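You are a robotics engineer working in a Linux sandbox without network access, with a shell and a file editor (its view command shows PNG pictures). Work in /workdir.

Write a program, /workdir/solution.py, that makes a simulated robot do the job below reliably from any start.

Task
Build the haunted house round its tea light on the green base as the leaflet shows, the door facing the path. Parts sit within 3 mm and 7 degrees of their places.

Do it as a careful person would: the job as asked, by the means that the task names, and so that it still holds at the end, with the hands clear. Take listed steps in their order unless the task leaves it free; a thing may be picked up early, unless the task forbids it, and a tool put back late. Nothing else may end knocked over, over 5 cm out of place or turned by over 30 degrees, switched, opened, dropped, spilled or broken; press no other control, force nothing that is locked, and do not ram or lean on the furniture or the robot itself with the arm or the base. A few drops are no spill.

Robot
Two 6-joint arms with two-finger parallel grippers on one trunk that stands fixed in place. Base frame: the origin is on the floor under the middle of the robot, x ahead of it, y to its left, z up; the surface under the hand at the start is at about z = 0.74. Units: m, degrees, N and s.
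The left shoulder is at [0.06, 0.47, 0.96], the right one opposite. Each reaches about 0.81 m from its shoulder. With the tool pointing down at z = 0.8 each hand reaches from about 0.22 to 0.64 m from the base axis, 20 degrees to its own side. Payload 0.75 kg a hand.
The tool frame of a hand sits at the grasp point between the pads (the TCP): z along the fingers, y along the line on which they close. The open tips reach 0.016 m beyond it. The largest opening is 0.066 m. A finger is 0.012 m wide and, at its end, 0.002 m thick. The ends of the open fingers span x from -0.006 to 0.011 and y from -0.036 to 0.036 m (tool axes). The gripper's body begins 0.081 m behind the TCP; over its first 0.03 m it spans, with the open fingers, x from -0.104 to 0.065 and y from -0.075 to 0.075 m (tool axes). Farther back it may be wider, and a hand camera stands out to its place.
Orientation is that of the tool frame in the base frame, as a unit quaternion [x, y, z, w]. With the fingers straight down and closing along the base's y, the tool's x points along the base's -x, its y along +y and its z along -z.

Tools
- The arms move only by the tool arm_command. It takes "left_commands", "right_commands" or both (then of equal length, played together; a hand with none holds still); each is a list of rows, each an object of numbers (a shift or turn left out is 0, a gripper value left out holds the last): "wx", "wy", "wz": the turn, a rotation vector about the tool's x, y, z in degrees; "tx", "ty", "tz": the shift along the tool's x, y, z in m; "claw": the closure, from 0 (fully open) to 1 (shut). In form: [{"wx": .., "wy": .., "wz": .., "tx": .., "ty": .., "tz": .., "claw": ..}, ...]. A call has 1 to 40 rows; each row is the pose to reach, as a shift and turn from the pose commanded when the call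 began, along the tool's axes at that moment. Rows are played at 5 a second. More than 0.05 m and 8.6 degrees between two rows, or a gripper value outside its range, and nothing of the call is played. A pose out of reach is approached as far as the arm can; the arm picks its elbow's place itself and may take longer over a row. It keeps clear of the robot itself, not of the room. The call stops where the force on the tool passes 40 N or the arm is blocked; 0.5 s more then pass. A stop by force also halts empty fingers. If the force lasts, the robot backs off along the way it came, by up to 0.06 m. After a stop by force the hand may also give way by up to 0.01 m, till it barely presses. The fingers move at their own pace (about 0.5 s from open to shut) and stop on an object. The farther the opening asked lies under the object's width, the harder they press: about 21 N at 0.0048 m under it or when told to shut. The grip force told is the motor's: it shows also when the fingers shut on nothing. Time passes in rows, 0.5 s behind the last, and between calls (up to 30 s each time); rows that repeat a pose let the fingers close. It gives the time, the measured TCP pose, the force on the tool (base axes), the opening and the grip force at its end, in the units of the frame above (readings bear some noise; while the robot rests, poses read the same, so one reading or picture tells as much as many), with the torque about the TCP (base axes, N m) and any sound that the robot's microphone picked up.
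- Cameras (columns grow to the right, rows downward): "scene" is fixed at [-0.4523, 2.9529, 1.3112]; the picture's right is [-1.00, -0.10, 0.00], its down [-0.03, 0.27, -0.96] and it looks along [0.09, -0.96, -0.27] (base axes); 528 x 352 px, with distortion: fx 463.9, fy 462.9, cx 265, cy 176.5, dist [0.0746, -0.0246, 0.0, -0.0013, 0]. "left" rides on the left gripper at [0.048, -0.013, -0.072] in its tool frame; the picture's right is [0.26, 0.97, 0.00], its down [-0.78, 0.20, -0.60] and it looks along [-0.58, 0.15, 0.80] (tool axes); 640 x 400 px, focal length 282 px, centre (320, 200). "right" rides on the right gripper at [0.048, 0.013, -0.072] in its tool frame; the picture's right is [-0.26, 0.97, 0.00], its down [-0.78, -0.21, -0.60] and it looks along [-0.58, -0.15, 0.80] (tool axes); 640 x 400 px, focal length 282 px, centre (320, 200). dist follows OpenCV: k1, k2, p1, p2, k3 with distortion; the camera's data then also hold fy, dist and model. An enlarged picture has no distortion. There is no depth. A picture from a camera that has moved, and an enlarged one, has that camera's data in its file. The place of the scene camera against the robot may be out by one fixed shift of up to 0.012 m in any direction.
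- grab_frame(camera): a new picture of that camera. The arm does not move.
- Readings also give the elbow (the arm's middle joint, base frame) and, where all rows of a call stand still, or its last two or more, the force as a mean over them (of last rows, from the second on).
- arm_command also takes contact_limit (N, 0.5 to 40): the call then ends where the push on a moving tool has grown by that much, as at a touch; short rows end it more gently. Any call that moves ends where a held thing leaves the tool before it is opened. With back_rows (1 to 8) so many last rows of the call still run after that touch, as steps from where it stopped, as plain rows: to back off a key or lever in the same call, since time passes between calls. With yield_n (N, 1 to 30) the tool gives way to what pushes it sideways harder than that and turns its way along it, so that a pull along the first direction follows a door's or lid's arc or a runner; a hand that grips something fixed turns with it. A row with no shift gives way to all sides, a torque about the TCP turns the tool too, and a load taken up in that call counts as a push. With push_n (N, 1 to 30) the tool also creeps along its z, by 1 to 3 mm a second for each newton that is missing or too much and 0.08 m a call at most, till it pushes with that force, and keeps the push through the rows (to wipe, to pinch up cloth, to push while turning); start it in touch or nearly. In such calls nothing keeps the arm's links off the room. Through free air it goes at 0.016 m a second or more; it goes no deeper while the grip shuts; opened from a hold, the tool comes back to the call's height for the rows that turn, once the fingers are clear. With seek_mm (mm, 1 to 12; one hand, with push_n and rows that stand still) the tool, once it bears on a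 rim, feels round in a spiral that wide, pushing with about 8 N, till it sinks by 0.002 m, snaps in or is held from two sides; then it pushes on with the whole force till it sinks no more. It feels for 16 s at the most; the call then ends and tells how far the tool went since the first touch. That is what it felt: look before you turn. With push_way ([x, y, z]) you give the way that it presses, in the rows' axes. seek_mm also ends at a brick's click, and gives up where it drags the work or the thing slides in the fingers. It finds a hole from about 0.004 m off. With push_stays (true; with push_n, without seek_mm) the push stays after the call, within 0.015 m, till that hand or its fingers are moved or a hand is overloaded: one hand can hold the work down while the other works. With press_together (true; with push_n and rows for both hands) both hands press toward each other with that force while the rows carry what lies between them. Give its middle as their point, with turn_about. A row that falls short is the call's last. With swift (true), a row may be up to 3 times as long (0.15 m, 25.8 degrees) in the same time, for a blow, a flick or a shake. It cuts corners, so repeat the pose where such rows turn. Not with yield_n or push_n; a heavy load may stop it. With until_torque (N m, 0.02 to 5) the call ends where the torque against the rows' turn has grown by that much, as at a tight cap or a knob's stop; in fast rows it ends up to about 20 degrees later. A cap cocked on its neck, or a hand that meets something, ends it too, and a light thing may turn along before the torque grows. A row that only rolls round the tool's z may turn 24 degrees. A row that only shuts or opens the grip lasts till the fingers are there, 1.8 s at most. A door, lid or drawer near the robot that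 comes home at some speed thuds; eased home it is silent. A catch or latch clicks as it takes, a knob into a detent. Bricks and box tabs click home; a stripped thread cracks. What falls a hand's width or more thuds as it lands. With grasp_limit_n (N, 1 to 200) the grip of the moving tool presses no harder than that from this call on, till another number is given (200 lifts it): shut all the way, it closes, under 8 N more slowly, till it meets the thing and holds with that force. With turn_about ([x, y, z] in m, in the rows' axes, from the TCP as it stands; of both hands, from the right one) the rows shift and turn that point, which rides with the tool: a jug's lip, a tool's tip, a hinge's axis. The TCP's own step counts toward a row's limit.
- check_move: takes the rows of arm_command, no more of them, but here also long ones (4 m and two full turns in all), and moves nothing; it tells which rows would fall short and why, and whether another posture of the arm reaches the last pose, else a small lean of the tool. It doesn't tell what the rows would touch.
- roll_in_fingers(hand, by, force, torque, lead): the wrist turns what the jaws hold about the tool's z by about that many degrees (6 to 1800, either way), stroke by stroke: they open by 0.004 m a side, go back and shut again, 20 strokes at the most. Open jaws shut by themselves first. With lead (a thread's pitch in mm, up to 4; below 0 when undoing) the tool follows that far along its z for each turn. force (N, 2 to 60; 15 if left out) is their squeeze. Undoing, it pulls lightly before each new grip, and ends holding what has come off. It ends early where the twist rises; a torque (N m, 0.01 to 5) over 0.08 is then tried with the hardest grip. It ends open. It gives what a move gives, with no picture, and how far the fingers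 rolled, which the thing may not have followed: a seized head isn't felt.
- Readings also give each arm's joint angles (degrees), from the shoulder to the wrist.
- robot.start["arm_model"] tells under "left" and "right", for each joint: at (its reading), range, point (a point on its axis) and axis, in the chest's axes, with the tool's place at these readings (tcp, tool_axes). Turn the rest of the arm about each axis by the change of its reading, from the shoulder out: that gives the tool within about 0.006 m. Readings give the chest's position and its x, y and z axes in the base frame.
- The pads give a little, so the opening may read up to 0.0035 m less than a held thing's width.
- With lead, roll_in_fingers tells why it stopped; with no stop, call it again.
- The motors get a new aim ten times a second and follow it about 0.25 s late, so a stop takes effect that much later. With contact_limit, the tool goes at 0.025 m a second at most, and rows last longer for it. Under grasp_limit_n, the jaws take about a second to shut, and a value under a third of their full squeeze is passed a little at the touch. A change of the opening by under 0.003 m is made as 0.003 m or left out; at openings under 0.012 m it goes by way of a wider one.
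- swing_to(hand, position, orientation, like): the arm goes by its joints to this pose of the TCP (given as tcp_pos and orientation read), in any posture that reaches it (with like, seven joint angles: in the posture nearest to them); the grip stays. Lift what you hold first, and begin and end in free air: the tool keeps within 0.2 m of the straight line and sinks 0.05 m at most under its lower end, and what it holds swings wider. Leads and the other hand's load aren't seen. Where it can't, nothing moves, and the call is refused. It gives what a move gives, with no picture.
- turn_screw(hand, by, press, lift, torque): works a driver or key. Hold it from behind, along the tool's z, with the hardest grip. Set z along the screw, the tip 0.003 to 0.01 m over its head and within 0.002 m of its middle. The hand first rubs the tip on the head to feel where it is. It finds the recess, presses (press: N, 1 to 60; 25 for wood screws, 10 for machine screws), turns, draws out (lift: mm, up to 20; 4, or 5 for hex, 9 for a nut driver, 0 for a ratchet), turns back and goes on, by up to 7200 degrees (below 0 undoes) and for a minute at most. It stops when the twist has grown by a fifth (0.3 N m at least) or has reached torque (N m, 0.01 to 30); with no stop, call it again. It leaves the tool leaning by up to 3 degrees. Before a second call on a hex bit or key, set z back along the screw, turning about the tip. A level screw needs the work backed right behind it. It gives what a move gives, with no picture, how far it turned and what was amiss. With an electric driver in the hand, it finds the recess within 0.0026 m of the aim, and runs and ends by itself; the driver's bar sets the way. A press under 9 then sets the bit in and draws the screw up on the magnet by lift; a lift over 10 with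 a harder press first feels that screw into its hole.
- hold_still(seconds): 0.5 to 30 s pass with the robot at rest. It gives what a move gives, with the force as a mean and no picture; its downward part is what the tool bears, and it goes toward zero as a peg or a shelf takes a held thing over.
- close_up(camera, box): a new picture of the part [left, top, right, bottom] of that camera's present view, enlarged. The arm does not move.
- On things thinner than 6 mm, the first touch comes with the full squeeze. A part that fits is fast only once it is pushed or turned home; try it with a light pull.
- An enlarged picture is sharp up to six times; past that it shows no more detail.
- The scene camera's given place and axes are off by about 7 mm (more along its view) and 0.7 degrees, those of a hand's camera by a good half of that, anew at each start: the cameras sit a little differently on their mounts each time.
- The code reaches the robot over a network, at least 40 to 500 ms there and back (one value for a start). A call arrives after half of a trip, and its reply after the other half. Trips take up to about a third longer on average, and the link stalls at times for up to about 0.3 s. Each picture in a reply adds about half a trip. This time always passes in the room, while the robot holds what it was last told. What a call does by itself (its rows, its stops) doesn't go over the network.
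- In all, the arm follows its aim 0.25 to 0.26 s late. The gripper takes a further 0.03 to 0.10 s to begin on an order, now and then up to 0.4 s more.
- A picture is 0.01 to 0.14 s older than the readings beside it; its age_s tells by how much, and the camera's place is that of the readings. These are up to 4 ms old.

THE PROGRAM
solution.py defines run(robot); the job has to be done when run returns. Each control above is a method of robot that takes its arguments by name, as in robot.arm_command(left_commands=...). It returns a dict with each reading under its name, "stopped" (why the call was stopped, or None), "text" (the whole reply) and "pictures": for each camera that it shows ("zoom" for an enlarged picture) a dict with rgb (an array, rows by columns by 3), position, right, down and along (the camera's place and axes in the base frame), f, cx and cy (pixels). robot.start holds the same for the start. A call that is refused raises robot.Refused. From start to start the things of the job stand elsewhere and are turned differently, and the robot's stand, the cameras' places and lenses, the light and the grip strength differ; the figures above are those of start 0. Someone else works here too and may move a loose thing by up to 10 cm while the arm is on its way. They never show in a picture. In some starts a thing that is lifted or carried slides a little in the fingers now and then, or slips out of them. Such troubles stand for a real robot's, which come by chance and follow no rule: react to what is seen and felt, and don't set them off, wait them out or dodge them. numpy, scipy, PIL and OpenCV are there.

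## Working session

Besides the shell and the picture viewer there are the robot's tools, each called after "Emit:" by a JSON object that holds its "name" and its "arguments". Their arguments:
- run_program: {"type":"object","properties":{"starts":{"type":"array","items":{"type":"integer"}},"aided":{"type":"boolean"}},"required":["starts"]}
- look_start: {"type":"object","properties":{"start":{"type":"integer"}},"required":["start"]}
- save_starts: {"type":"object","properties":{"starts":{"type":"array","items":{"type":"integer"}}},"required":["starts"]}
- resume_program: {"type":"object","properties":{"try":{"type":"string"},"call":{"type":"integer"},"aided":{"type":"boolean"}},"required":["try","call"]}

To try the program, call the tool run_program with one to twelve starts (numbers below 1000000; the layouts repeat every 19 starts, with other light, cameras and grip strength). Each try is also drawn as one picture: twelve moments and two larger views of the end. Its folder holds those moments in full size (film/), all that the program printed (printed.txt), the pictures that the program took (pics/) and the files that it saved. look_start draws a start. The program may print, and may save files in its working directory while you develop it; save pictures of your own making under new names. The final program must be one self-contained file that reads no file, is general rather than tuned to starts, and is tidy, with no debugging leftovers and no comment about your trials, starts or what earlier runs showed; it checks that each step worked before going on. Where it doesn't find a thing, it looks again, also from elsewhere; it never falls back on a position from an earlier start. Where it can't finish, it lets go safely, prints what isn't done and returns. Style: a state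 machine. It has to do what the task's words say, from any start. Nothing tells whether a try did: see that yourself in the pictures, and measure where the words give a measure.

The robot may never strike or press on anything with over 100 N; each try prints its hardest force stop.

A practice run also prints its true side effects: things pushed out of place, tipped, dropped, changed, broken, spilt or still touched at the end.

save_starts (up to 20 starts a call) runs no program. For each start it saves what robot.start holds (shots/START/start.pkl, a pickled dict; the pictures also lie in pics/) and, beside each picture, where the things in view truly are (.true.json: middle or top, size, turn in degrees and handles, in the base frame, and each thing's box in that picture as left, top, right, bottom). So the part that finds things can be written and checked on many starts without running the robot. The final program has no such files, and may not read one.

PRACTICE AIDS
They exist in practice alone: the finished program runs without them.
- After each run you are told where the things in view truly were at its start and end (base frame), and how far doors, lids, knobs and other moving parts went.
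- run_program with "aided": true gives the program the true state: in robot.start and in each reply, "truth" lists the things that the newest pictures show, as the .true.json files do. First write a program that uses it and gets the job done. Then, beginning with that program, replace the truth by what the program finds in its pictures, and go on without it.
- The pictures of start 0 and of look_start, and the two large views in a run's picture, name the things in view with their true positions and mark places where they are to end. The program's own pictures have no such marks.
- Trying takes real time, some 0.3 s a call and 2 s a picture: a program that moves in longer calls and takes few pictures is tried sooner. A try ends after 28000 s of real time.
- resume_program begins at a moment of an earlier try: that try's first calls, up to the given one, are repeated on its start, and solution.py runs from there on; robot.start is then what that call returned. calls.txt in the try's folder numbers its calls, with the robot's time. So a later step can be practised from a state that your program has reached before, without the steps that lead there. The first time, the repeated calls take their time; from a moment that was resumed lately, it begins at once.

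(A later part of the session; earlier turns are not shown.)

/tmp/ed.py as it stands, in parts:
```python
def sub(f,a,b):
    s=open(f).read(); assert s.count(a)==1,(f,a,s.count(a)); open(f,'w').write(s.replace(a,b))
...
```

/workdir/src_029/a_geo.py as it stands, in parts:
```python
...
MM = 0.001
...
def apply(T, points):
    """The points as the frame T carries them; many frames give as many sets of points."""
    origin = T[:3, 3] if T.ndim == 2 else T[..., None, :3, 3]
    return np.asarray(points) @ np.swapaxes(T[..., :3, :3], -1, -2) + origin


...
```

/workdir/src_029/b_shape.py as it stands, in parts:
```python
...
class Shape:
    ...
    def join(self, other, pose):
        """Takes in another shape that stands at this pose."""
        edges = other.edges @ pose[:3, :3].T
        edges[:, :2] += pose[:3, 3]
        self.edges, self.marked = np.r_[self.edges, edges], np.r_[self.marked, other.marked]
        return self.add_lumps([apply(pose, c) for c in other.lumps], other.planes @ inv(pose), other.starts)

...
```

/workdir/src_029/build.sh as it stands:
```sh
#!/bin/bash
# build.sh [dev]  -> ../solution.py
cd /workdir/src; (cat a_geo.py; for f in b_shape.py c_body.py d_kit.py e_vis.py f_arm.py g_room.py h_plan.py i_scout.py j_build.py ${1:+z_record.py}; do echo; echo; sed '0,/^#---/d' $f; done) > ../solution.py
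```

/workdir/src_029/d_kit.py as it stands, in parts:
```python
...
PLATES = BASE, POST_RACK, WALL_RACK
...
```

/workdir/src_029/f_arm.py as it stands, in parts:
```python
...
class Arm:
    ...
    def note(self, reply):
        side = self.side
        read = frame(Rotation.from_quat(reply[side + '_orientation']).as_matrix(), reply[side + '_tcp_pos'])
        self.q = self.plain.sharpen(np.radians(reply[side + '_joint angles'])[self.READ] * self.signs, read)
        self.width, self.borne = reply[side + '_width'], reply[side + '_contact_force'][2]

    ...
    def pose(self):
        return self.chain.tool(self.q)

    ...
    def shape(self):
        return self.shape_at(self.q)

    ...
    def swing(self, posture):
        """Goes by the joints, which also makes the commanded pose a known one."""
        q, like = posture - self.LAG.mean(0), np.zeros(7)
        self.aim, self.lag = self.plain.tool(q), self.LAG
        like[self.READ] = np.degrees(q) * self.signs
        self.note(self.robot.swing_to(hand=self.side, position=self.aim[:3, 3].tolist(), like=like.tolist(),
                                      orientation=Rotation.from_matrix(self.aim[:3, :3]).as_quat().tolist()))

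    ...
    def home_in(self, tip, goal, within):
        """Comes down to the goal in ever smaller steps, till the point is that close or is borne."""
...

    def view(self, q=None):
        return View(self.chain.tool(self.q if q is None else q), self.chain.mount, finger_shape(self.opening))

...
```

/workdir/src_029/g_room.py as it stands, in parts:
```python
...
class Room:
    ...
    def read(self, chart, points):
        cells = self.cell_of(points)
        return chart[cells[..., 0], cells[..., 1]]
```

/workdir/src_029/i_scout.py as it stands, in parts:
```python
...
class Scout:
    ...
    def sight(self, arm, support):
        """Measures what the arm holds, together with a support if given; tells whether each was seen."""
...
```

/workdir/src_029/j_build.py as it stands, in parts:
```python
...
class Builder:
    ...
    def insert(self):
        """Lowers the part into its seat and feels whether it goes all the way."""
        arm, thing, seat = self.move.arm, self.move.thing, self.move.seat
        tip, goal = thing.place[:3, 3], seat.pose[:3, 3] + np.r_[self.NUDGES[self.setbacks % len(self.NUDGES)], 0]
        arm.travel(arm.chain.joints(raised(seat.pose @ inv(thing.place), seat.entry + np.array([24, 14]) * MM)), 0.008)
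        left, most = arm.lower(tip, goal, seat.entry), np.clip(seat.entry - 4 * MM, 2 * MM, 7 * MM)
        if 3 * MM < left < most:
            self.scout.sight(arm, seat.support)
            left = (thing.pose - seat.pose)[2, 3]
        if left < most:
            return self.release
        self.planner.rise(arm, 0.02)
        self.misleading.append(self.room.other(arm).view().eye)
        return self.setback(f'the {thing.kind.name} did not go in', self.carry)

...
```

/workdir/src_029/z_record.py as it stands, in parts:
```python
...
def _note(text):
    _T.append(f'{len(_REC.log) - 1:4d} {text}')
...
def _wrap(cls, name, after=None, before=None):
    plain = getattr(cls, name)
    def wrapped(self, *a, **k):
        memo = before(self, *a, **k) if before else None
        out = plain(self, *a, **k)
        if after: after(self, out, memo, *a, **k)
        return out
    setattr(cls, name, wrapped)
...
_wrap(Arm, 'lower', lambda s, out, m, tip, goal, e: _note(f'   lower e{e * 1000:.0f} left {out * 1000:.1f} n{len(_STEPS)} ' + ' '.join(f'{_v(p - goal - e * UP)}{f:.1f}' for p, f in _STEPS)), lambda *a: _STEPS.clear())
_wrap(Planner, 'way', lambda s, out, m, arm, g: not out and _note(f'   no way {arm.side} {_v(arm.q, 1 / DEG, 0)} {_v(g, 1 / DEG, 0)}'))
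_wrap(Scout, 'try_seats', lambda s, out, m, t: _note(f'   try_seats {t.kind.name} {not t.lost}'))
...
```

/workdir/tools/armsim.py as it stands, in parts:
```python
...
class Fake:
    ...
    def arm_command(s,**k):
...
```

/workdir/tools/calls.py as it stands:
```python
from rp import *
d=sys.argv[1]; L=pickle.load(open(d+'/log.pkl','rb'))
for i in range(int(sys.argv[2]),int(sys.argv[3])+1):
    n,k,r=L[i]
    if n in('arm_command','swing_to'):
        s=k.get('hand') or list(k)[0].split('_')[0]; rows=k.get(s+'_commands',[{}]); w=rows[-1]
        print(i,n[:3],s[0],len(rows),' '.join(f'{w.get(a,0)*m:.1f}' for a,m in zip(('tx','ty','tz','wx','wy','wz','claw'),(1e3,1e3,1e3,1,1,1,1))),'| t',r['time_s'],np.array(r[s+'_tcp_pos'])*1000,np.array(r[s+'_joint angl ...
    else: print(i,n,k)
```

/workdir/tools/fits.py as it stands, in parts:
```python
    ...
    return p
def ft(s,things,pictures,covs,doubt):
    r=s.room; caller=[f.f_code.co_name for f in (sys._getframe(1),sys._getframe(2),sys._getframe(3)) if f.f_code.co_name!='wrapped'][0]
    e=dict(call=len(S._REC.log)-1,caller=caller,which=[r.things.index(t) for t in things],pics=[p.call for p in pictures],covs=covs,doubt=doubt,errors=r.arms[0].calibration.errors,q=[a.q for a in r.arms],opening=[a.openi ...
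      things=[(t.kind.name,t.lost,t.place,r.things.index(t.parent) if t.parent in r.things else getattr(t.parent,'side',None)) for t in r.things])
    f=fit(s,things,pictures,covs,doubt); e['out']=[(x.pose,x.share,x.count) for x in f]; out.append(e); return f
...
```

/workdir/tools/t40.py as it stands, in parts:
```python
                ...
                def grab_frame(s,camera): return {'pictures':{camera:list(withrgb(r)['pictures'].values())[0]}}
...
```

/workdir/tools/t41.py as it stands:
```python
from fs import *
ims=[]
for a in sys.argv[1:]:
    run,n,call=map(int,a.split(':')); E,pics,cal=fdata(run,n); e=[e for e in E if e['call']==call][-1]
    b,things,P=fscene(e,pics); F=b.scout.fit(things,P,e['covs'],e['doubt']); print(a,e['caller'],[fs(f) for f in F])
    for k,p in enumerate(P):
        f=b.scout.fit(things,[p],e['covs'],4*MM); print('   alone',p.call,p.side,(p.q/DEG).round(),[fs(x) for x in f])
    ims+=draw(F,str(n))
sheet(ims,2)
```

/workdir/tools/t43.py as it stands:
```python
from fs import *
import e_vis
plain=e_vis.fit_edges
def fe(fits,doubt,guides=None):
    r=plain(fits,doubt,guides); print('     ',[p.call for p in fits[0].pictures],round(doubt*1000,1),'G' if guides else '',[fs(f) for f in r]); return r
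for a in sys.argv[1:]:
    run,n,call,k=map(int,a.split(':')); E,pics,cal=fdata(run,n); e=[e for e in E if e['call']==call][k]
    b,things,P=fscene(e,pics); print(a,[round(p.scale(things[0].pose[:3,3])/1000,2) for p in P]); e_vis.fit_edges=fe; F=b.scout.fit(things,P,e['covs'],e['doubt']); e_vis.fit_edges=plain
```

View /workdir/pics/a.png

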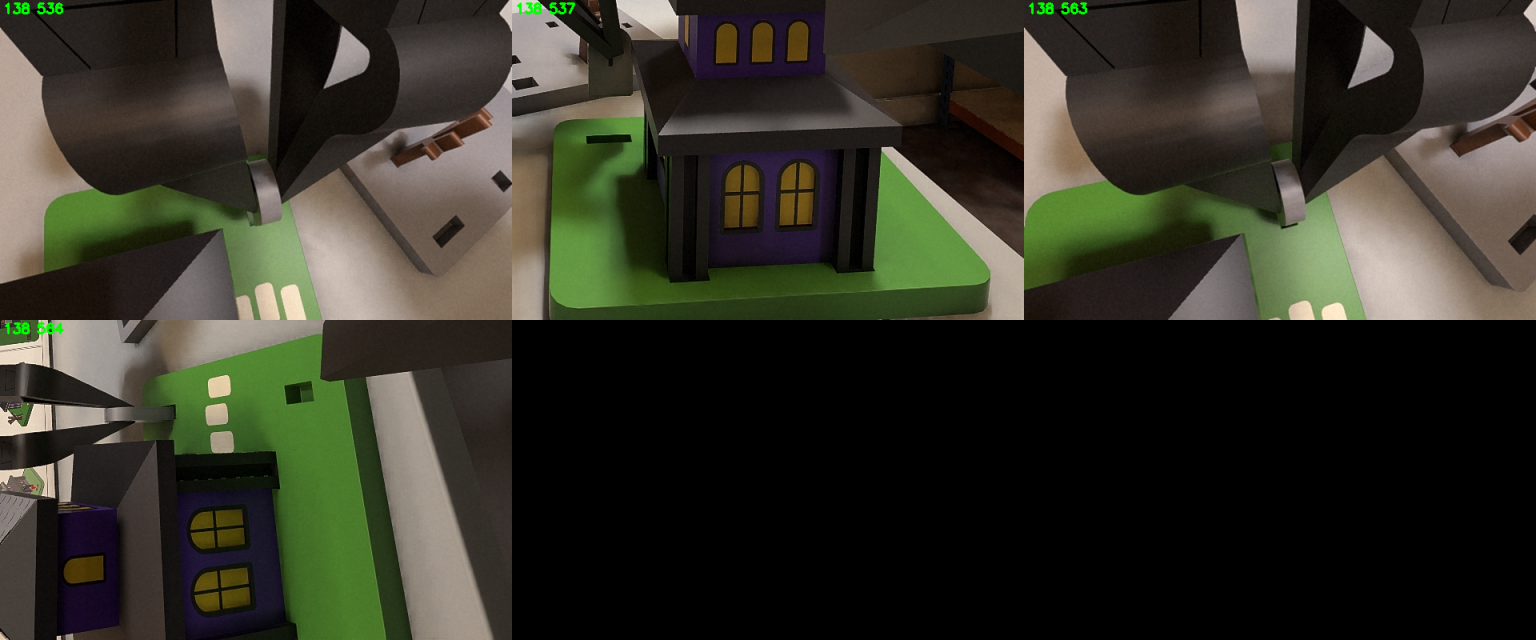

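```bash
cd /workdir/src; sed -n 67,84p d_kit.py; sed -n 186,216p d_kit.py; cd ../runs; for s in 132 135; do n=$(grep -n "approach.*tree" 029_start$s/trace.txt | head -1 | cut -d: -f1); sed -n "$n,\$p" 029_start$s/trace.txt | grep  "approach\|offer\|lower\|fit tree\|SETB" | cut -c1-300 | head -22; done
```

```text
def base_kind():
    shape = plate(190, 150, 12)
    for x, y in grid((-36, 36), (-16, 56)):
        shape.mark(level(rect(17, 17, x, y), 14))
    shape.mark(level(circle(22.5, 0, 20), 18)).mark(level(circle(19.3, 0, 20), 18))
    shape.lump(level(circle(22.5, 0, 20, 16), 13), level(circle(22.5, 0, 20, 16), 18))
    for x, y in ((0, -30), (3, -45), (-2, -60)):
        shape.mark(level(rect(22, 11, x, y, 3), 14.4))
    shape.mark(level(rect(19, 9, -66, -50), 14)).mark(level(rect(27, 9, 62, -50), 14))
    webs = [(55, 0, y, 90, 0) for y in (-16, 56)] + [(55, x, 20, 0, 0) for x in (-36, 36)]
    webs += [(50.5, x, y, 90, 0.2) for x, y in grid((-69.75, 69.75), (-16, 56))]
    webs += [(10.5, x, 69.75, 0, 0.25) for x in (-36, 36)] + [(20.5, x, -64.75, 0, 0.4) for x in (-66, 62)]
    kind = Kind('base', shape, ['green'], 1, [pinch(w, x, y, 8, turn, cost, 40) for w, x, y, turn, cost in webs])
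    kind.grips, kind.rests = above(kind.grips @ shift(-6 * MM * UP), 8.5 * MM), kind.rests[:1]
    return kind


def leaflet_kind():
def tree_kind():
    outline = [(9, 11), (4.5, 37), (15.8, 46.6), (15.8, 48.4), (21.8, 57.9), (21.4, 59.7), (18.7, 59.6),
               (12.6, 50), (2.9, 42.7), (5.3, 66), (4.8, 67.8), (1.5, 67.9), (0.8, 65.5), (-1.8, 42.4),
               (-10.1, 50.6), (-11.3, 63.7), (-14.4, 63.4), (-14, 52.5), (-22.2, 54.2), (-22.4, 51.4),
               (-16.4, 49.2), (-4.5, 37), (-9, 11)]
    shape = Shape().loft(*peg(18, 8, 11), ends=(True, False)).cutout(np.array(outline), 8)
    pinches = [pinch(8, z=40), pinch(8, 2, 0, 56, cost=0.1), pinch(8, -14, 0, 54, cost=0.2),
               pinch(8, 15, 0, 52, cost=0.3), pinch(8, z=12, cost=0.4)]
    pinches += [pinch(11.5, z=30, turn=90, cost=0.6), pinch(18, z=6, turn=90, cost=0.4)]
    return Kind('tree', shape, ['brown'], 1, pinches)


def stone_kind():
    shape = Shape().loft(*peg(26, 8, 3), ends=(True, False)).cutout(arch(26, 2.5, 44), 8)
    cross = [(1.3, 19.6), (1.3, 31.6), (6.5, 31.6), (6.5, 34.4), (1.3, 34.4), (1.3, 38.5)]
    shape.mark_faces(mirrored(cross), 4.1)
    pinches = [pinch(8, z=35), pinch(8, z=40, cost=0.1), pinch(26, z=31, turn=90, cost=0.2)]
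    pinches += [pinch(8, z=8, cost=0.4), pinch(26, z=9, turn=90, cost=0.4), pinch(44, z=22, cost=0.8, roll=90)]
    return Kind('gravestone', shape, ['grey'], 1, pinches)


DECK = Kind('deck of the robot', Shape().lump(*[level(rect(440, 1240, -40), z) for z in (775, 834)]), [])
BASE, LEAFLET = base_kind(), leaflet_kind()
POST_RACK, WALL_RACK = post_rack_kind(), Kind('wall holder', plate(82, 130, 5), ['grey'])
LIGHT, POST, WALL, DOOR = light_kind(), post_kind(), wall_kind(), door_kind()
STOREY, ROOF, CHIMNEY = storey_kind(), roof_kind(), chimney_kind()
BAT, TREE, STONE = bat_kind(), tree_kind(), stone_kind()

PLATES = BASE, POST_RACK, WALL_RACK
RACKED = {POST_RACK: [(POST, spot(x, 58, 4)) for x in (-66, -22, 22, 66)]
          + [(TREE, spot(-45, 0, 4)), (BAT, spot(40, 0, 4)), (STONE, spot(-55, -58, 4))],
 565 == approach t=896 cpu=105 tree right cost 2.47 tilt 49 w 8+11 at [341.5 -156.4 744.5] -104 to hand
 577 == offer t=920 cpu=107 tree left cost 2.47 tilt 51 w 8+11 at [341.7 -156.1 745.2] -103 to hand
 583    fit tree: s0.73 n182 d[-1.8 0.5 -1.3][-0.2 0.2 0.2]
 583    fit tree: s0.73 n183 d[-0.3 0.0 -0.5][0.0 -0.0 0.0]
 594    fit tree: s0.77 n205 d[-1.5 -0.6 -1.3][-0.2 0.7 -0.7]
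 612    lower e10 left 8.5 n17 [1.3 -0.7 11.2]2.0 [0.3 0.5 6.3]2.3 [0.7 0.6 4.4]2.8 [-0.3 0.1 2.6]1.3 [-1.0 0.4 1.3]1.3 [-0.9 0.3 1.1]2.1 [-1.1 0.4 0.9]1.2 [-1.2 0.5 0.9]2.0 [-1.4 0.6 0.8]2.2 [-1.3 0.8 0.5]1.6 [-0.9 -0.2 0.3]1.1 [0.1 0.1 -1.0]2.2 [0.1 0.1 -1.4]2.9 [0.8 -0.1 -1.4]4.5 [1.8 -0.8 -1.4]4
 613 SETBACK the tree did not go in
 618    fit tree: s0.80 n213 d[0.8 -0.4 -0.9][-0.3 -0.4 -0.2]
 629    lower e10 left 7.0 n10 [-0.6 -1.0 12.0]0.9 [0.2 -0.1 5.5]1.3 [0.3 -0.2 3.2]1.4 [0.6 -0.1 2.0]3.3 [1.0 -0.2 0.7]1.9 [0.2 0.1 0.4]0.9 [0.2 0.0 0.5]0.9 [0.9 0.4 -1.4]1.5 [-0.2 0.5 -3.4]2.5 [1.7 -1.9 -3.0]13.8
 630 SETBACK the tree did not go in
 635    fit tree: s0.77 n234 d[-2.3 -0.6 1.3][-0.9 3.6 0.6]
 648    lower e10 left 8.7 n12 [0.7 1.4 10.9]2.4 [-0.5 -0.2 7.9]2.0 [-1.2 -0.1 5.0]0.9 [-2.0 0.2 2.0]1.3 [0.1 0.3 1.3]0.8 [0.8 0.0 0.1]1.8 [-0.6 -0.2 -0.6]0.3 [-0.1 -0.7 0.1]0.4 [0.5 -1.4 -1.0]4.2 [0.2 -1.3 -1.0]4.0 [0.3 -1.3 -1.0]9.0 [0.9 -2.9 -1.3]12.2
 649 SETBACK the tree did not go in
 654    fit tree: s0.76 n249 d[-0.3 0.1 -0.1][0.4 0.5 0.0]
 665    lower e10 left -0.7 n10 [0.6 -0.7 10.4]2.7 [0.9 -0.6 6.7]1.4 [0.5 -0.4 3.8]0.5 [-0.1 -0.0 1.7]2.5 [0.1 0.2 1.4]1.3 [-0.3 0.8 -0.8]2.2 [-0.7 0.9 -1.5]1.1 [-1.4 0.5 -3.0]4.5 [-0.7 -0.5 -9.0]2.7 [-0.8 -0.4 -10.7]2.1
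 670    fit tree: s0.81 n279 d[0.6 -0.0 -0.3][-0.0 -0.3 -0.3]
 674    fit tree: s0.78 n248 d[0.6 -0.9 -0.4][-1.1 -1.0 -0.0]
 531 == approach t=876 cpu=116 tree right cost 1.01 tilt 10 w 8+11 at [502.8 -82.1 744.2] -99 to [245.1 65.0 744.8]
 546    fit tree: s0.79 n224 d[0.5 -0.6 0.7][-0.9 -0.1 -0.2]
 559    lower e10 left 9.3 n12 [0.1 -0.4 6.8]1.0 [-0.5 -1.2 1.3]-0.3 [-0.5 -1.0 1.3]-0.5 [0.1 0.8 1.6]0.5 [0.4 1.3 1.5]1.1 [0.1 0.7 1.5]0.6 [0.9 2.2 0.5]1.5 [-0.3 -0.2 -0.2]-0.8 [0.2 1.1 -0.4]3.5 [0.1 1.3 -0.7]5.4 [0.1 1.5 -0.8]2.5 [0.5 2.4 -0.7]4.5
 560 SETBACK the tree did not go in
 566    fit tree: s0.79 n264 d[1.6 -1.5 -2.4][-0.9 -1.0 0.4]
 581    lower e10 left 7.1 n14 [0.7 -0.7 7.5]1.1 [-0.5 -1.0 2.8]-0.1 [-0.4 -0.1 2.1]-0.4 [-0.1 0.8 0.5]0.4 [-0.3 0.6 0.5]1.0 [0.4 1.9 -0.1]0.5 [-0.6 -0.3 0.3]0.9 [-0.1 0.5 0.1]0.6 [0.8 2.6 -0.7]0.5 [0.2 1.2 -1.0]-0.4 [0.2 1.0 -1.2]0.8 [-0.1 0.2 -2.6]3.9 [0.6 2.8 -2.6]7.1 [1.2 4.9 -2.9]11.0
 582 SETBACK the tree did not go in
 587    fit tree: s0.78 n245 d[0.3 0.4 0.8][0.0 -1.3 -0.1]
 609    lower e10 left 7.1 n21 [-0.2 -1.0 6.2]0.5 [0.2 0.1 2.7]0.4 [0.6 0.8 2.6]1.7 [0.5 0.8 1.5]0.8 [0.4 0.8 1.4]-0.3 [0.8 1.2 1.2]1.0 [0.6 1.1 1.0]0.2 [-0.0 -0.5 0.8]0.0 [0.7 1.6 0.8]1.9 [-0.2 -0.4 0.5]0.1 [1.2 1.9 -0.1]2.0 [0.0 -0.5 -0.4]-0.6 [0.8 1.1 -0.3]1.3 [0.4 0.6 -0.6]-0.2 [1.1 1.8 -0.8]1.2
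 610 SETBACK the tree did not go in
 615    fit tree: s0.79 n238 d[3.3 -0.0 1.7][-0.0 -4.0 -0.4]
 615 == offer t=987 cpu=123 tree left cost 4.30 tilt 176 w 8+11 at [249.0 61.8 786.0] -54 to hand
 622    fit tree: s0.78 n259 d[2.6 1.0 -1.4][0.8 0.2 1.0]
 628 == offer t=1023 cpu=125 tree right cost 1.99 tilt 86 w 8+11 at [471.0 65.3 937.0] 107 to hand
 633    fit tree: s0.71 n116 d[0.3 0.2 2.8][0.3 0.5 -0.0]
 633    fit tree: s0.70 n129 d[-0.4 0.1 0.5][0.1 -0.0 -0.0]
 633 SETBACK the tree has turned in the hand
 633 == offer t=1033 cpu=131 tree right cost 1.99 tilt 79 w 8+11 at [481.2 136.4 911.8] 90 to hand
 638    fit tree: s0.65 n116 d[0.4 0.4 0.4][0.8 0.0 0.9]
 638    fit tree: s0.84 n102 d[0.2 -0.4 0.1][-0.1 -0.3 0.0]
 650    fit tree: s0.82 n228 d[2.5 0.1 -3.5][-0.3 0.4 0.8]
 664    lower e10 left 0.3 n13 [0.2 -0.1 8.0]1.6 [0.5 -0.0 4.4]0.7 [0.3 -0.5 2.5]1.1 [-0.2 -1.4 0.2]-0.8 [0.3 -0.2 0.3]0.4 [0.4 -0.2 0.2]0.3 [1.2 2.1 -0.4]1.6 [0.3 0.4 -0.8]0.3 [0.3 0.3 -0.9]1.0 [0.5 0.1 -2.6]0.7 [1.5 1.6 -3.1]5.7 [1.2 3.3 -3.9]7.6 [0.4 2.1 -9.7]1.5
```

```bash
cd /workdir; grep -n "def peg" -A6 src/*.py | head -12; cat > solution.py <<'EOF'
import numpy as np
from scipy.spatial.transform import Rotation
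def run(robot):
    s=robot.start
    side='right' if s['right_width']<0.03 else 'left'
    other='left' if side=='right' else 'right'
    R=Rotation.from_quat(s[side+'_orientation']).as_matrix()
    print(side,s[side+'_tcp_pos'],s[side+'_contact_force'],s[side+'_width'])
    r=robot.arm_command(**{side+'_commands':[{'tx':0.0}]*2},push_n=8,seek_mm=3,push_way=(R.T@[0,0,-1.]).round(4).tolist())
    print(r['time_s']-s['time_s'],r['stopped'],r[side+'_tcp_pos'],r[side+'_contact_force'],r[side+'_width'])
    print([l for l in r['text'].split('\n') if not l.startswith(('left_','right_','chest','time_s'))])
    r=robot.arm_command(**{side+'_commands':[{'tx':0.0}]})
    print(r[side+'_tcp_pos'],r[side+'_contact_force'],r[side+'_width'])
    robot.grab_frame(camera=other)
EOF
cd tools; python calls.py ../runs/029_start138 540 546 | cut -c1-170; python calls.py ../runs/029_start135 555 560 | cut -c1-170; sed -n '544,547p' ../runs/029_start138/calls.txt | cut -c1-150
```

```text
src/d_kit.py:59:def peg(w, d, top):
src/d_kit.py-60-    return [level(rect(w - 2.2, d - 2.2), 0), level(rect(w, d), 2.5), level(rect(w, d), top)]
src/d_kit.py-61-
src/d_kit.py-62-
src/d_kit.py-63-def plate(w, d, r):
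src/d_kit.py-64-    return Shape().loft(level(rect(w, d, r=r), 0), level(rect(w, d, r=r), 14))
src/d_kit.py-65-
540 arm r 1 -1.9 1.2 1.7 0.0 0.0 0.0 0.0 | t 922.4 [443.7 -93.6 801.7] [38.  60.2 43.5 17.5 90.6 43.6] F [-6.8 -5.   1.1] w 0.0068 25.7  
541 arm r 1 -0.8 -0.8 2.7 0.0 0.0 0.0 0.0 | t 923.2 [443.6 -93.6 798.9] [38.  61.  42.6 17.5 91.2 43.8] F [-6.4 -5.1 -1. ] w 0.0068 26.2  
542 arm r 1 -0.9 0.3 2.1 0.0 0.0 0.0 0.0 | t 924.0 [443.9 -93.3 798.5] [38.  61.  42.6 17.5 91.1 43.8] F [-2.2 -2.2  1.2] w 0.0068 26.1  
543 arm r 1 -1.1 0.9 0.2 0.0 0.0 0.0 0.0 | t 924.9 [444.1 -93.1 796.8] [38.1 61.5 42.1 17.5 91.3 43.9] F [-8.1 -7.2  1.3] w 0.0068 26.2  
544 arm r 2 -2.9 -2.0 5.9 0.0 0.0 0.0 0.0 | t 925.9 [444.3 -93.  796.7] [38.1 61.5 42.  17.5 91.4 43.9] F [-4.  -3.1  6.6] w 0.0068 26.4  
545 arm r 2 -2.1 1.0 3.5 0.0 0.0 0.0 0.0 | t 926.9 [444.2 -92.5 796.3] [38.  61.6 41.8 17.6 91.3 43.8] F [-12.2 -11.4  12.3] w 0.007 26.2  
546 arm r 12 49.7 5.3 -118.9 -1.0 -1.0 -1.3 0.0 | t 930.0 [442.6 -94.2 889.8] [ 38.1  57.   33.1  18.1 104.8  47.4] F [-0.1 -0.4 -2.4] w 0.007 25.9  
555 arm r 1 -1.2 -0.7 -6.7 0.0 0.0 0.0 0.0 | t 915.8 [234.4  80.4 810.1] [ 70.7  51.7  56.    5.5  67.  -59.2] F [-1.8 -2.3 -0.8] w 0.0073 32.6  
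556 arm r 1 1.0 0.5 4.2 0.0 0.0 0.0 0.0 | t 916.6 [234.8  81.4 810. ] [ 70.7  51.7  56.1   5.5  66.6 -59.2] F [-0.9  0.9  3.5] w 0.0073 32.7  
557 arm r 1 0.5 0.1 2.1 0.0 0.0 0.0 0.0 | t 917.4 [234.6  81.6 809.7] [ 70.7  51.7  56.1   5.5  66.5 -59.2] F [-0.8 -0.6  5.4] w 0.0073 32.8  
558 arm r 1 -1.1 -1.8 -0.6 0.0 0.0 0.0 0.0 | t 918.2 [234.6  81.6 809.7] [ 70.7  51.7  56.1   5.5  66.4 -59.2] F [-3.3 -5.9  2.5] w 0.0073 32.7  
559 arm r 1 0.1 -0.1 4.4 0.0 0.0 0.0 0.0 | t 919.0 [235.   82.5 809.7] [ 70.7  51.8  55.8   5.5  66.5 -59.2] F [ -3.9 -11.3   4.5] w 0.0073 33.2  
560 arm r 11 -16.3 -6.2 -114.1 1.7 -1.0 0.7 0.0 | t 921.8 [234.9  82.1 893.5] [ 70.8  47.6  47.6   4.9  79.5 -57.4] F [-0.9 -1.1 -2.3] w 0.0075 32.6  
544 925.9 s arm_command
545 926.9 s arm_command
546 930.0 s arm_command
547 931.5 s arm_command
```

Emit:
{"name": "resume_program", "arguments": {"try": "029_start138", "call": 544}}

```text
start 138: the program ran to its end; ended at 930 s after 3 calls; force stops 0; side effects: house grave is still touched; picture: runs/030_start138/film.png
truly, at the start (base frame, m): graveyard base middle [0.406, -0.031, 0.749], turned -6.0 degrees; battery tea light middle [0.672, 0.31, 0.758], turned 13.0 degrees; window wall middle [0.456, 0.174, 0.776], turned -93.0 degrees; window wall middle [0.424, 0.175, 0.776], turned -93.0 degrees; window wall middle [0.392, 0.176, 0.776], turned -93.0 degrees; door wall middle [0.36, 0.178, 0.776], turned -93.0 degrees; grooved corner post middle [0.484, -0.175, 0.782], turned -76.0 degrees; grooved corner post middle [0.495, -0.218, 0.782], turned -76.0 degrees; grooved corner post middle [0.506, -0.261, 0.782], turned -76.0 degrees; grooved corner post middle [0.516, -0.303, 0.782], turned -76.0 degrees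; upper storey middle [0.586, 0.188, 0.768], turned -36.0 degrees; slate roof middle [0.359, 0.316, 0.758], turned -51.0 degrees; chimney middle [0.596, -0.147, 0.756], turned -165.0 degrees; chimney middle [0.642, -0.278, 0.756], turned -92.0 degrees; roof bat middle [0.454, -0.292, 0.775], turned -76.0 degrees; gravestone middle [0.374, -0.214, 0.766], turned -76.0 degrees
truly, at the end (base frame, m): graveyard base middle [0.38, -0.036, 0.749], turned -6.0 degrees; window wall middle [0.387, 0.02, 0.786], turned 173.0 degrees; window wall middle [0.347, -0.012, 0.786], turned -97.0 degrees; window wall middle [0.418, -0.02, 0.786], turned 84.0 degrees; grooved corner post middle [0.422, 0.016, 0.782], turned -6.0 degrees; grooved corner post middle [0.414, -0.056, 0.782], turned -6.0 degrees; grooved corner post middle [0.351, 0.024, 0.782], turned -6.0 degrees; upper storey middle [0.383, -0.017, 0.842], turned -6.0 degrees; slate roof middle [0.383, -0.017, 0.882], turned 174.0 degrees; chimney middle [0.409, -0.02, 0.906], turned -96.0 degrees; chimney middle [0.358, -0.014, 0.906], turned -6.0 degrees; roof bat middle [0.383, -0.017, 0.921], turned -6.0 degrees; gravestone middle [0.437, -0.092, 0.766], turned -6.0 degrees; dead tree middle [0.43, -0.211, 0.778], turned -76.0 degrees; post holder middle [0.441, -0.255, 0.747], turned -76.0 degrees; wall holder middle [0.406, 0.178, 0.747], turned -92.0 degrees
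right [0.4442, -0.0929, 0.797] [-5.5, -4.0, 7.9] 0.0068
3.3999999999999773 stopped in row 2 (right hand): it sank and bears again, or is held from two sides; the commanded pose is now the measured one [0.4443, -0.0931, 0.7874] [-0.4, -0.4, 4.5] 0.0068
["right joints allow a turn about the tool's z of: [130.0, -210.0]", 'the right tool went since the first touch: [0.0, -0.0003, -0.0093]', 'stopped in row 2 (right hand): it sank and bears again, or is held from two sides; the commanded pose is now the measured one']
[0.4443, -0.0931, 0.7875] [1.0, 1.3, 3.0] 0.0068
```

Emit:
{"name": "resume_program", "arguments": {"try": "029_start135", "call": 557}}

```text
start 135: the program ran to its end; ended at 923 s after 3 calls; force stops 0; side effects: house tree is still touched; picture: runs/031_start135/film.png
truly, at the start (base frame, m): graveyard base middle [0.463, 0.103, 0.749], turned -68.0 degrees; battery tea light middle [0.262, 0.412, 0.758], turned 38.0 degrees; window wall middle [0.32, 0.282, 0.776], turned -90.0 degrees; window wall middle [0.288, 0.282, 0.776], turned -90.0 degrees; window wall middle [0.256, 0.282, 0.776], turned -90.0 degrees; grooved corner post middle [0.565, -0.07, 0.782], turned -99.0 degrees; grooved corner post middle [0.559, -0.113, 0.782], turned -99.0 degrees; grooved corner post middle [0.552, -0.157, 0.782], turned -99.0 degrees; grooved corner post middle [0.546, -0.2, 0.782], turned -99.0 degrees; upper storey middle [0.505, 0.329, 0.768], turned -10.0 degrees; slate roof middle [0.381, 0.406, 0.758], turned 154.0 degrees; chimney middle [0.281, 0.158, 0.756], turned 59.0 degrees; roof bat middle [0.492, -0.166, 0.775], turned -99.0 degrees; gravestone middle [0.449, -0.063, 0.766], turned -99.0 degrees; dead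 tree middle [0.505, -0.081, 0.778], turned -99.0 degrees; post holder middle [0.498, -0.126, 0.747], turned -99.0 degrees
truly, at the end (base frame, m): graveyard base middle [0.325, 0.041, 0.749], turned -53.0 degrees; window wall middle [0.369, 0.074, 0.786], turned 126.0 degrees; window wall middle [0.319, 0.081, 0.786], turned -144.0 degrees; door wall middle [0.311, 0.031, 0.786], turned 126.0 degrees; grooved corner post middle [0.333, 0.002, 0.782], turned -53.0 degrees; grooved corner post middle [0.348, 0.103, 0.782], turned -143.0 degrees; grooved corner post middle [0.391, 0.045, 0.782], turned -54.0 degrees; grooved corner post middle [0.29, 0.06, 0.782], turned -54.0 degrees; upper storey middle [0.341, 0.052, 0.842], turned -54.0 degrees; slate roof middle [0.342, 0.052, 0.882], turned 126.0 degrees; chimney middle [0.326, 0.073, 0.906], turned 36.0 degrees; chimney middle [0.357, 0.032, 0.906], turned 126.0 degrees; roof bat middle [0.342, 0.052, 0.921], turned -54.0 degrees; gravestone middle [0.445, -0.066, 0.766], turned -99.0 degrees; dead tree middle [0.244, 0.068, 0.779], turned -53.0 degrees; wall holder middle [0.274, 0.281, 0.747], turned -90.0 degrees
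right [0.2347, 0.0816, 0.8096] [-0.2, -1.0, 5.4] 0.0073
4.600000000000023 stopped in row 2 (right hand): it sank and bears again, or is held from two sides; the commanded pose is now the measured one [0.2323, 0.0842, 0.7989] [-1.0, -1.0, 4.6] 0.0075
["right joints allow a turn about the tool's z of: [230.0, -110.0]", 'the right tool went since the first touch: [-0.0022, 0.0019, -0.0108]', 'stopped in row 2 (right hand): it sank and bears again, or is held from two sides; the commanded pose is now the measured one']
[0.2322, 0.0842, 0.799] [0.0, -1.3, 2.5] 0.0075
```

```bash
cd /workdir/src; cat > /tmp/e1.py <<'EOF'
exec(open('/tmp/ed.py').read())
sub('f_arm.py','''    def view(self, q=None):''','''    def feel(self):
        """Feels round for the slot on whose rim the held part stands, and pushes the part in."""
        rows, down = [{'tz': 0.0}] * 2, (-self.pose[2, :3]).round(4).tolist()
        self.note(self.robot.arm_command(**{self.side + '_commands': rows}, push_n=8, seek_mm=3, push_way=down))
        self.swing(self.q)

    def view(self, q=None):''')
sub('j_build.py','''        if 3 * MM < left < most:
            self.scout.sight(arm, seat.support)
            left = (thing.pose - seat.pose)[2, 3]
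        if left < most:
            return self.release
''','''        slotted = seat.support and seat.support.kind in PLATES and seat.entry < 12 * MM
        felt = slotted and self.misleading and most <= left < seat.entry + 2 * MM
        if felt:
            arm.feel()
        if felt or 3 * MM < left < most:
            self.scout.sight(arm, seat.support)
            left = (thing.pose - seat.pose)[2, 3]
        if felt and left < most:
            arm.home_in(apply(thing.place, thing.shape.middle), apply(seat.pose, thing.shape.middle), MM)
        if left < most:
            return self.release
''')
sub('z_record.py',"_wrap(Planner, 'way',","_wrap(Arm, 'feel', lambda s, out, m: _note('   feel ' + ' '.join(l for l in _REC.log[-2][2]['text'].split('\\n') if 'went' in l or 'stopped' in l)))\n_wrap(Planner, 'way',")
EOF
python /tmp/e1.py; ./build.sh dev; sed -n 1,29p z_record.py | cut -c1-200 | head -30; cd ../runs; grep -n "40 N" -B9 -A16 029_start134/trace.txt | cut -c1-170 | head -40;  grep -n "does not sit" -B28 -A14 029_start139/trace.txt | cut -c1-250; grep -n "not gripped" -B9 -A12 029_start142/trace.txt | cut -c1-170
```

```text
#---
import pickle as _pickle, traceback as _tb, time as _time
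_run = run
_T = []
class _Recorder:
    def __init__(self, robot):
        self.robot, self.Refused, self.start = robot, robot.Refused, robot.start
        self.log = [('start', {}, self.strip(robot.start))]
    def strip(self, r):
        r = dict(r); r['pictures'] = {k: {a: b for a, b in p.items() if a != 'rgb'} for k, p in (r.get('pictures') or {}).items()}
        return r
    def __getattr__(self, name):
        def call(**kw):
            try: r = getattr(self.robot, name)(**kw)
            except self.Refused as e:
                self.log.append((name, kw, str(e))); _note('REFUSED ' + str(e)[:200]); raise
            self.log.append((name, kw, self.strip(r)))
            if r.get('stopped'): _note('STOPPED ' + str(r['stopped'])[:200])
            return r
        return call
def _note(text):
    _T.append(f'{len(_REC.log) - 1:4d} {text}')
def _v(a, k=1000, n=1): return '[' + ' '.join(f'{x * k:.{n}f}' for x in a) + ']'
def _wrap(cls, name, after=None, before=None):
    plain = getattr(cls, name)
    def wrapped(self, *a, **k):
        memo = before(self, *a, **k) if before else None
        out = plain(self, *a, **k)
        if after: after(self, out, memo, *a, **k)
282- 443    fit upper storey: s0.90 n522 d[0.2 0.2 0.0][-0.1 -0.1 -0.0]
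283- 443    gauge 11
284- 443 == choose t=790 cpu=97
285- 443 == approach t=790 cpu=97 roof left cost 0.00 tilt 0 w 20+11 at [473.3 372.3 739.7] 20 to [402.5 78.5 863.6]
286- 445    fit roof: s0.93 n317 d[-0.2 0.6 0.0][-0.3 0.1 0.0]
287- 445    refit roof True [472.9 372.8 739.8] 19.7 lean 0.3
288- 445 == grasp t=800 cpu=98
289- 449    homed [0.50 -0.38 1.65] in 0
290- 452    homed [0.40 0.10 0.56] in 3
291: 453 STOPPED stopped in row 1 (left hand): the force on the tool passed its limit at 40 N (the readings are from after the stop); the commanded pose is now the measur
292: 454 SETBACK stopped in row 1 (left hand): the force on the tool passed its limit at 40 N (the readings are from after the stop); the commanded pose is now the measur
293- 454 == recover t=812 cpu=99
294- 458 == choose t=817 cpu=99
295- 458 == inspect t=817 cpu=99
296- 462    fit base: s0.92 n804 d[-0.6 -0.3 0.0][0.1 0.2 0.1]
297- 462    fit base: s0.92 n804 d[0.0 -0.0 -0.0][-0.0 0.2 -0.0]
298- 462    fit upper storey: s0.96 n598 d[0.3 0.5 -0.1][-0.2 -0.1 -0.1]
299- 462    gauge 11
300- 462 == choose t=822 cpu=99
301- 462 == approach t=822 cpu=99 roof left cost 0.00 tilt 0 w 20+11 at [472.9 372.8 739.8] 20 to [402.1 79.1 864.1]
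302- 465    fit roof: s0.82 n338 d[0.7 -0.6 0.7][0.2 -0.3 0.0]
303- 465    refit roof True [473.8 372.5 740.4] 19.7 lean 0.2
304- 465 == grasp t=832 cpu=100
305- 469    homed [0.81 0.40 1.47] in 0
306- 472    homed [0.55 0.59 -0.10] in 3
307- 473 == carry t=842 cpu=100 width 18.9
308- 475 == aim t=851 cpu=101 width 18.9
172- 264    gauge 11
173- 264 == choose t=528 cpu=66
174- 264 == approach t=528 cpu=67 window wall left cost 0.00 tilt 0 w 5+11 at [491.1 267.7 742.2] -91 to [344.6 18.7 753.1]
175- 267    fit wall holder: s0.91 n470 d[-0.1 0.3 -1.4][-0.2 -0.0 0.3]
176- 267    refit wall holder True [443.0 269.0 738.6] -91.0 lean 0.2
177- 267 == grasp t=540 cpu=67
178- 270    homed [0.64 0.37 0.69] in 0
179- 273    homed [0.29 0.48 -0.32] in 3
180- 274 == carry t=550 cpu=67 width 4.1
181- 277 == aim t=565 cpu=68 width 4.1
182- 279    fit window wall: s0.86 n215 d[-1.0 0.4 -3.0][0.1 0.2 -0.3]
183- 279    fit base: s0.91 n1065 d[0.2 -0.1 -1.0][-0.1 0.1 -0.0]
184- 279 == insert t=565 cpu=68
185- 292    lower e66 left 0.2 n12 [0.1 0.7 7.8]1.4 [0.4 0.3 4.1]0.8 [0.4 0.1 2.7]0.7 [0.3 0.4 1.5]1.3 [0.1 1.0 -0.9]0.6 [0.8 -0.1 -1.2]-1.5 [0.9 -0.4 -3.3]-0.5 [0.5 -0.0 -10.3]0.5 [0.7 -0.0 -23.2]0.9 [0.3 0.5 -39.2]0.3 [0.2 -0.3 -54.6]1.7 [0.1 -0.2 
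186- 292 == release t=583 cpu=68
187- 295 == check t=588 cpu=68
188- 297    fit base: s0.90 n1231 d[-0.1 0.1 -0.9][-0.1 0.1 0.1]
189- 297    fit base: s0.89 n1231 d[-0.0 0.0 -0.9][-0.1 0.1 -0.0]
190- 297    fit window wall: s0.78 n190 d[-4.2 -0.5 -0.1][-0.8 0.4 -0.0]
191- 297    gauge 10
192- 299    fit base: s0.90 n1877 d[-0.0 0.1 -1.0][-0.0 0.1 -0.0]
193- 299    fit base: s0.90 n1904 d[0.0 0.0 -1.0][-0.0 0.1 0.0]
194- 299    fit window wall: s0.77 n274 d[-2.8 -0.1 -0.1][-0.4 0.2 -0.2]
195- 299    gauge 10
196- 301    fit base: s0.90 n2557 d[-0.0 0.0 -1.0][-0.0 0.1 0.0]
197- 301    fit base: s0.90 n2594 d[-0.0 0.0 -1.0][-0.0 0.1 0.0]
198- 301    fit window wall: s0.79 n362 d[-2.7 0.1 -0.0][-0.3 0.1 -0.2]
199- 301    gauge 10
200: 301 SETBACK the window wall does not sit well
201- 301 == choose t=601 cpu=75
202- 301 == inspect t=601 cpu=75
203- 304    fit base: s0.91 n1451 d[-0.1 0.9 -1.0][0.1 0.2 -0.0]
204- 304    fit base: s0.97 n708 d[-0.0 0.1 -0.9][-0.1 0.1 0.0]
205- 304    fit window wall: s0.94 n176 d[-0.5 -0.3 0.2][-0.1 0.3 -0.3]
206- 304    fit post: s0.78 n181 d[-0.0 -0.6 0.2][-0.6 0.1 -0.1]
207- 304    fit post: s0.79 n166 d[0.2 -0.2 -0.0][-0.3 -0.1 0.6]
208- 304    fit post: s0.89 n232 d[-0.2 -0.4 0.4][-0.4 0.1 0.6]
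209- 304    fit post: s0.84 n189 d[0.2 -0.2 0.2][-0.0 -0.1 0.1]
210- 304    gauge 11 11 11 11 11
211- 304 == choose t=608 cpu=76
212- 304 == approach t=608 cpu=77 window wall left cost 0.00 tilt 0 w 5+11 at [344.8 15.9 753.1] 93 to [344.6 19.5 753.1]
213- 308    fit window wall: s0.94 n106 d[3.5 0.3 -0.2][-0.0 -0.2 0.1]
214- 308    refit window wall True [344.4 19.4 752.9] 92.9 lean 0.1
64-  81    fit chimney: s0.95 n84 d[0.7 0.3 -0.6][-0.2 0.3 -0.3]
65-  81    refit chimney True [459.6 -224.4 739.4] 103.2 lean 0.4
66-  81 == choose t=227 cpu=56
67-  81 == approach t=227 cpu=56 base left cost 0.00 tilt 0 w 55+5 at [306.8 63.5 740.0] -8 to [320.0 0.0 740.0]
68-  84    fit base: s0.99 n401 d[0.3 -0.1 -0.2][-0.0 -0.0 0.0]
69-  84    refit base True [307.1 63.3 739.8] -8.3 lean 0.0
70-  84 == grasp t=236 cpu=57
71-  87    homed [-0.96 0.16 1.00] in 0
72-  89    homed [1.44 -2.03 4.82] in 2
73:  90 SETBACK the base was not gripped well
74-  90 == recover t=245 cpu=57
75-  94 == choose t=251 cpu=57
76-  94 == inspect t=251 cpu=57
77-  94 == choose t=251 cpu=57
78-  94 == approach t=251 cpu=64 base left cost 0.00 tilt 0 w 55+5 at [307.1 63.3 739.8] -8 to [320.0 0.0 740.0]
79-  96    fit base: s0.99 n293 d[-0.1 0.4 0.2][0.1 0.0 0.1]
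80-  96    refit base True [307.0 63.8 740.2] -8.2 lean 0.1
81-  96 == grasp t=265 cpu=65
82- 100    homed [-0.82 -0.11 0.52] in 1
83- 103    homed [-0.51 -0.64 -0.25] in 3
84- 104 == drag t=276 cpu=65 width 54.8
85- 106 == release t=280 cpu=65
```

```bash
cd /workdir/tools; export OMP_NUM_THREADS=1; grep -n "def roof_kind" -A18 ../src/d_kit.py; grep -n "def wall_kind" -B12 -A14 ../src/d_kit.py; grep -n "def fingertips" -A8 ../src/c_body.py; grep -n "^PAD" ../src/*.py; sed -i 's/def ft(s,things,pictures,covs,doubt):/def ft(s,things,pictures,covs,doubt):/' fits.py; python fits.py 29 139 310; python t43.py 29:139:297:-1 | tail -22;  python t41.py 29:139:301
```

```text
154:def roof_kind():
155-    eaves, ridge = rect(78, 56), rect(78, 20)
156-    shape = Shape().loft(level(eaves, 0), level(eaves, 9), level(ridge, 26))
157-    shape.loft(level(ridge, 26), level(ridge, 36), ends=(False, True))
158-    for w, d, x in ((13, 13, -26), (15, 9, 0), (13, 13, 26)):
159-        shape.mark(level(rect(w, d, x), 36))
160-    shape.mark(level(rect(59, 45), 0), -UP)
161-    pinches = [pinch(20, z=34), pinch(56, z=11, cost=0.3), pinch(36, 33, 0, 18, cost=0.6, roll=90)]
162-    pinches += [pinch(20, 26, 0, 34, cost=0.6), pinch(56, 26, 0, 6, cost=0.6)]
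163-    return Kind('roof', shape, ['dark', 'grey'], 2, pinches, 6)
164-
165-
166-def chimney_kind():
167-    shape = Shape().loft(*peg(12, 12, 22), ends=(True, False))
168-    cap = ((13.6, 0.35, 22), (15, 0.7, 22.7), (15, 0.7, 31.3), (13.6, 0.35, 32))
169-    shape.loft(*[level(rect(w, w, r=r, n=2), z) for w, r, z in cap], marked=False).mark(level(rect(9, 9), 32.1))
170-    pinches = [pinch(15, z=27, turn=a) for a in (0, 90)] + [pinch(12, z=7, turn=a, cost=0.3) for a in (0, 90)]
171-    pinches += [pinch(32, z=16, turn=a, cost=0.5, most=30, roll=90) for a in range(0, 360, 90)]
172-    return Kind('chimney', shape, ['red'], 4, pinches)
112-        rings = [level(rect(w - less, w - less, x, y), z) for less, z in ((0, 10), (0, 74.1), (2.4, 76))]
113-        shape.loft(*rings, ends=(False, True))
114-    pinches = [pinch(16, z=z, turn=a, cost=cost) for a in (0, 90) for z, cost in ((62, 0), (68, 0.05), (45, 0.2), (25, 0.4), (6, 0.5))]
115-    return Kind('post', shape, ['dark'], 4, pinches)
116-
117-
118-def wall_pinches():
119-    faces = [pinch(5, z=55), pinch(5, z=60, cost=0.1)] + [pinch(5, x, 0, z, cost=0.5) for x, z in grid((-22, 22), (9, 55))]
120-    edges = [pinch(63, z=z, turn=90, cost=1) for z in (14, 32, 50)]
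121-    return faces + edges + [pinch(64, x, 0, 32, cost=1.5, roll=90) for x in (-20, 20)]
122-
123-
124:def wall_kind():
125-    shape = Shape().loft(level(rect(63, 5), 0), level(rect(63, 5), 64))
126-    for x in (-12, 12):
127-        shape.mark_faces(arch(19, 16, 50, x), 2.7)
128-    return Kind('window wall', shape, ['purple', 'orange'], 2, wall_pinches(), 66)
129-
130-
131-def door_kind():
132-    doorway = arch(24, 0, 42.2)
133-    shape = Shape().cutout(np.vstack([doorway, [[-31.5, 0], [-31.5, 64], [31.5, 64], [31.5, 0]]]), 5)
134-    shape.mark_faces(arch(28, 0, 44.2), 2.7, closed=False)
135-    jambs = [pinch(19.5, 21.75, 0, z, 90, 0.6) for z in (10, 24)] + [pinch(22, z=53, cost=0.8, roll=90)]
136-    return Kind('door wall', shape, ['purple', 'orange'], 2, wall_pinches() + jambs, 66)
137-
138-
98:def fingertips(openings):
99-    """The four corners of the fingers' ends at each of these openings, in the tool's frame."""
100-    corners = level(grid(FINGER[0, 1:3], (-1, 1)), FINGER[0, 0]) * MM
101-    return corners + np.multiply.outer(openings / 2, np.sign(corners) * [0, 1, 0])
102-
103-
104-def above(tools, height):
105-    """The tool frames, each raised as far as needed to keep its fingertips at this height."""
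106-    return raised(tools, np.maximum(height - apply(tools, fingertips(0.0))[..., 2].min(-1), 0))
../src/c_body.py:14:PAD = np.array([0.003, 0.0, 0.008])             # where the fingers hold, in the tool's frame
Setback: the window wall does not sit well
replay end 311
      [296, 297] 2.5  ['s0.64 n1206 d[-0.0 0.1 -1.1][-0.0 0.1 -0.1]', 's0.76 n152 d[-0.3 1.6 0.3][1.3 0.0 -0.0]']
      [296] 3.8  ['s0.84 n307 d[-0.0 0.1 -1.1][0.0 0.1 -0.1]']
      [296] 2.0  ['s0.85 n307 d[-0.0 0.1 -1.1][0.0 0.1 -0.1]']
      [296] 2.0  ['s0.76 n299 d[-0.1 0.0 -1.4][0.5 0.1 -0.2]']
      [296] 2.0  ['s0.81 n311 d[-0.0 0.1 -1.0][-0.3 0.1 -0.1]']
      [296] 2.0  ['s0.84 n306 d[-0.0 0.1 -1.1][0.0 0.1 -0.1]']
      [296] 2.0  ['s0.84 n300 d[-0.0 0.1 -1.1][0.1 0.1 -0.1]']
      [296] 2.0  ['s0.76 n315 d[0.0 0.1 -1.0][-0.5 0.1 -0.1]']
      [297] 3.8  ['s0.57 n900 d[3.2 4.1 -2.0][-0.1 -0.2 -0.2]']
      [297] 2.0  ['s0.91 n926 d[3.0 -1.3 -1.5][-0.3 0.1 -0.1]']
      [296] 3.8  ['s0.80 n87 d[3.2 -1.5 -0.2][-1.7 -1.5 -0.4]']
      [296] 2.0  ['s0.88 n60 d[0.9 0.4 -1.6][-0.1 -0.2 -0.2]']
      [296] 2.0  ['s0.85 n62 d[1.2 -0.5 -1.3][-0.9 0.3 -0.1]']
      [296] 2.0  ['s0.88 n65 d[1.0 0.5 -1.0][0.1 -0.9 -0.2]']
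      [297] 3.8  ['s0.77 n120 d[3.2 -2.0 0.8][-0.7 0.0 0.0]']
      [297] 2.0  ['s0.78 n120 d[2.7 -1.8 1.2][-0.8 0.2 -0.1]']
      [297] 2.0  ['s0.83 n128 d[-7.5 -1.8 1.3][-0.9 -1.1 1.1]']
      [297] 2.0  ['s0.78 n113 d[0.0 -2.4 0.2][-0.6 -1.6 1.3]']
      [297] 2.0  ['s0.84 n130 d[-7.5 -1.8 1.2][-0.9 -1.1 1.2]']
      [297] 2.0  ['s0.70 n131 d[-12.0 -3.3 -0.5][-0.8 -0.8 1.2]']
      [297] 2.0  ['s0.77 n120 d[3.0 -2.0 0.9][-0.8 -0.1 0.2]']
      [296, 297] 0 G ['s0.89 n1231 d[-0.0 0.0 -0.9][-0.1 0.1 -0.0]', 's0.78 n190 d[-4.2 -0.5 -0.1][-0.8 0.4 -0.0]']
29:139:301 gauge ['s0.90 n2594 d[-0.0 0.0 -1.0][-0.0 0.1 0.0]', 's0.79 n362 d[-2.7 0.1 -0.0][-0.3 0.1 -0.2]']
   alone 296 left [ -57.   42.   65.   -2.   74. -155.] ['s0.84 n306 d[-0.0 0.0 -1.0][0.0 0.1 -0.0]', 's0.84 n93 d[3.0 -1.5 -0.4][-1.7 -0.7 -0.2]']
   alone 297 right [ 58. -38. 143.   3.  31. -18.] ['s0.91 n925 d[3.0 -1.4 -1.5][-0.3 0.1 -0.0]', 's0.83 n127 d[-7.1 -2.0 0.9][-0.9 -1.0 1.2]']
   alone 299 left [ -80.   20.   87.   25.   62. -131.] ['s0.90 n642 d[-1.1 0.5 -2.1][0.2 0.1 -0.1]', 's0.94 n92 d[0.7 -2.4 -0.3][-3.9 -0.6 0.2]']
   alone 301 left [ -38.   28.   69.  -29.   73. -149.] ['s0.90 n683 d[-0.1 0.8 -1.1][0.0 0.2 0.0]', 's0.84 n81 d[-1.1 3.4 -0.5][2.6 1.2 0.6]']
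```

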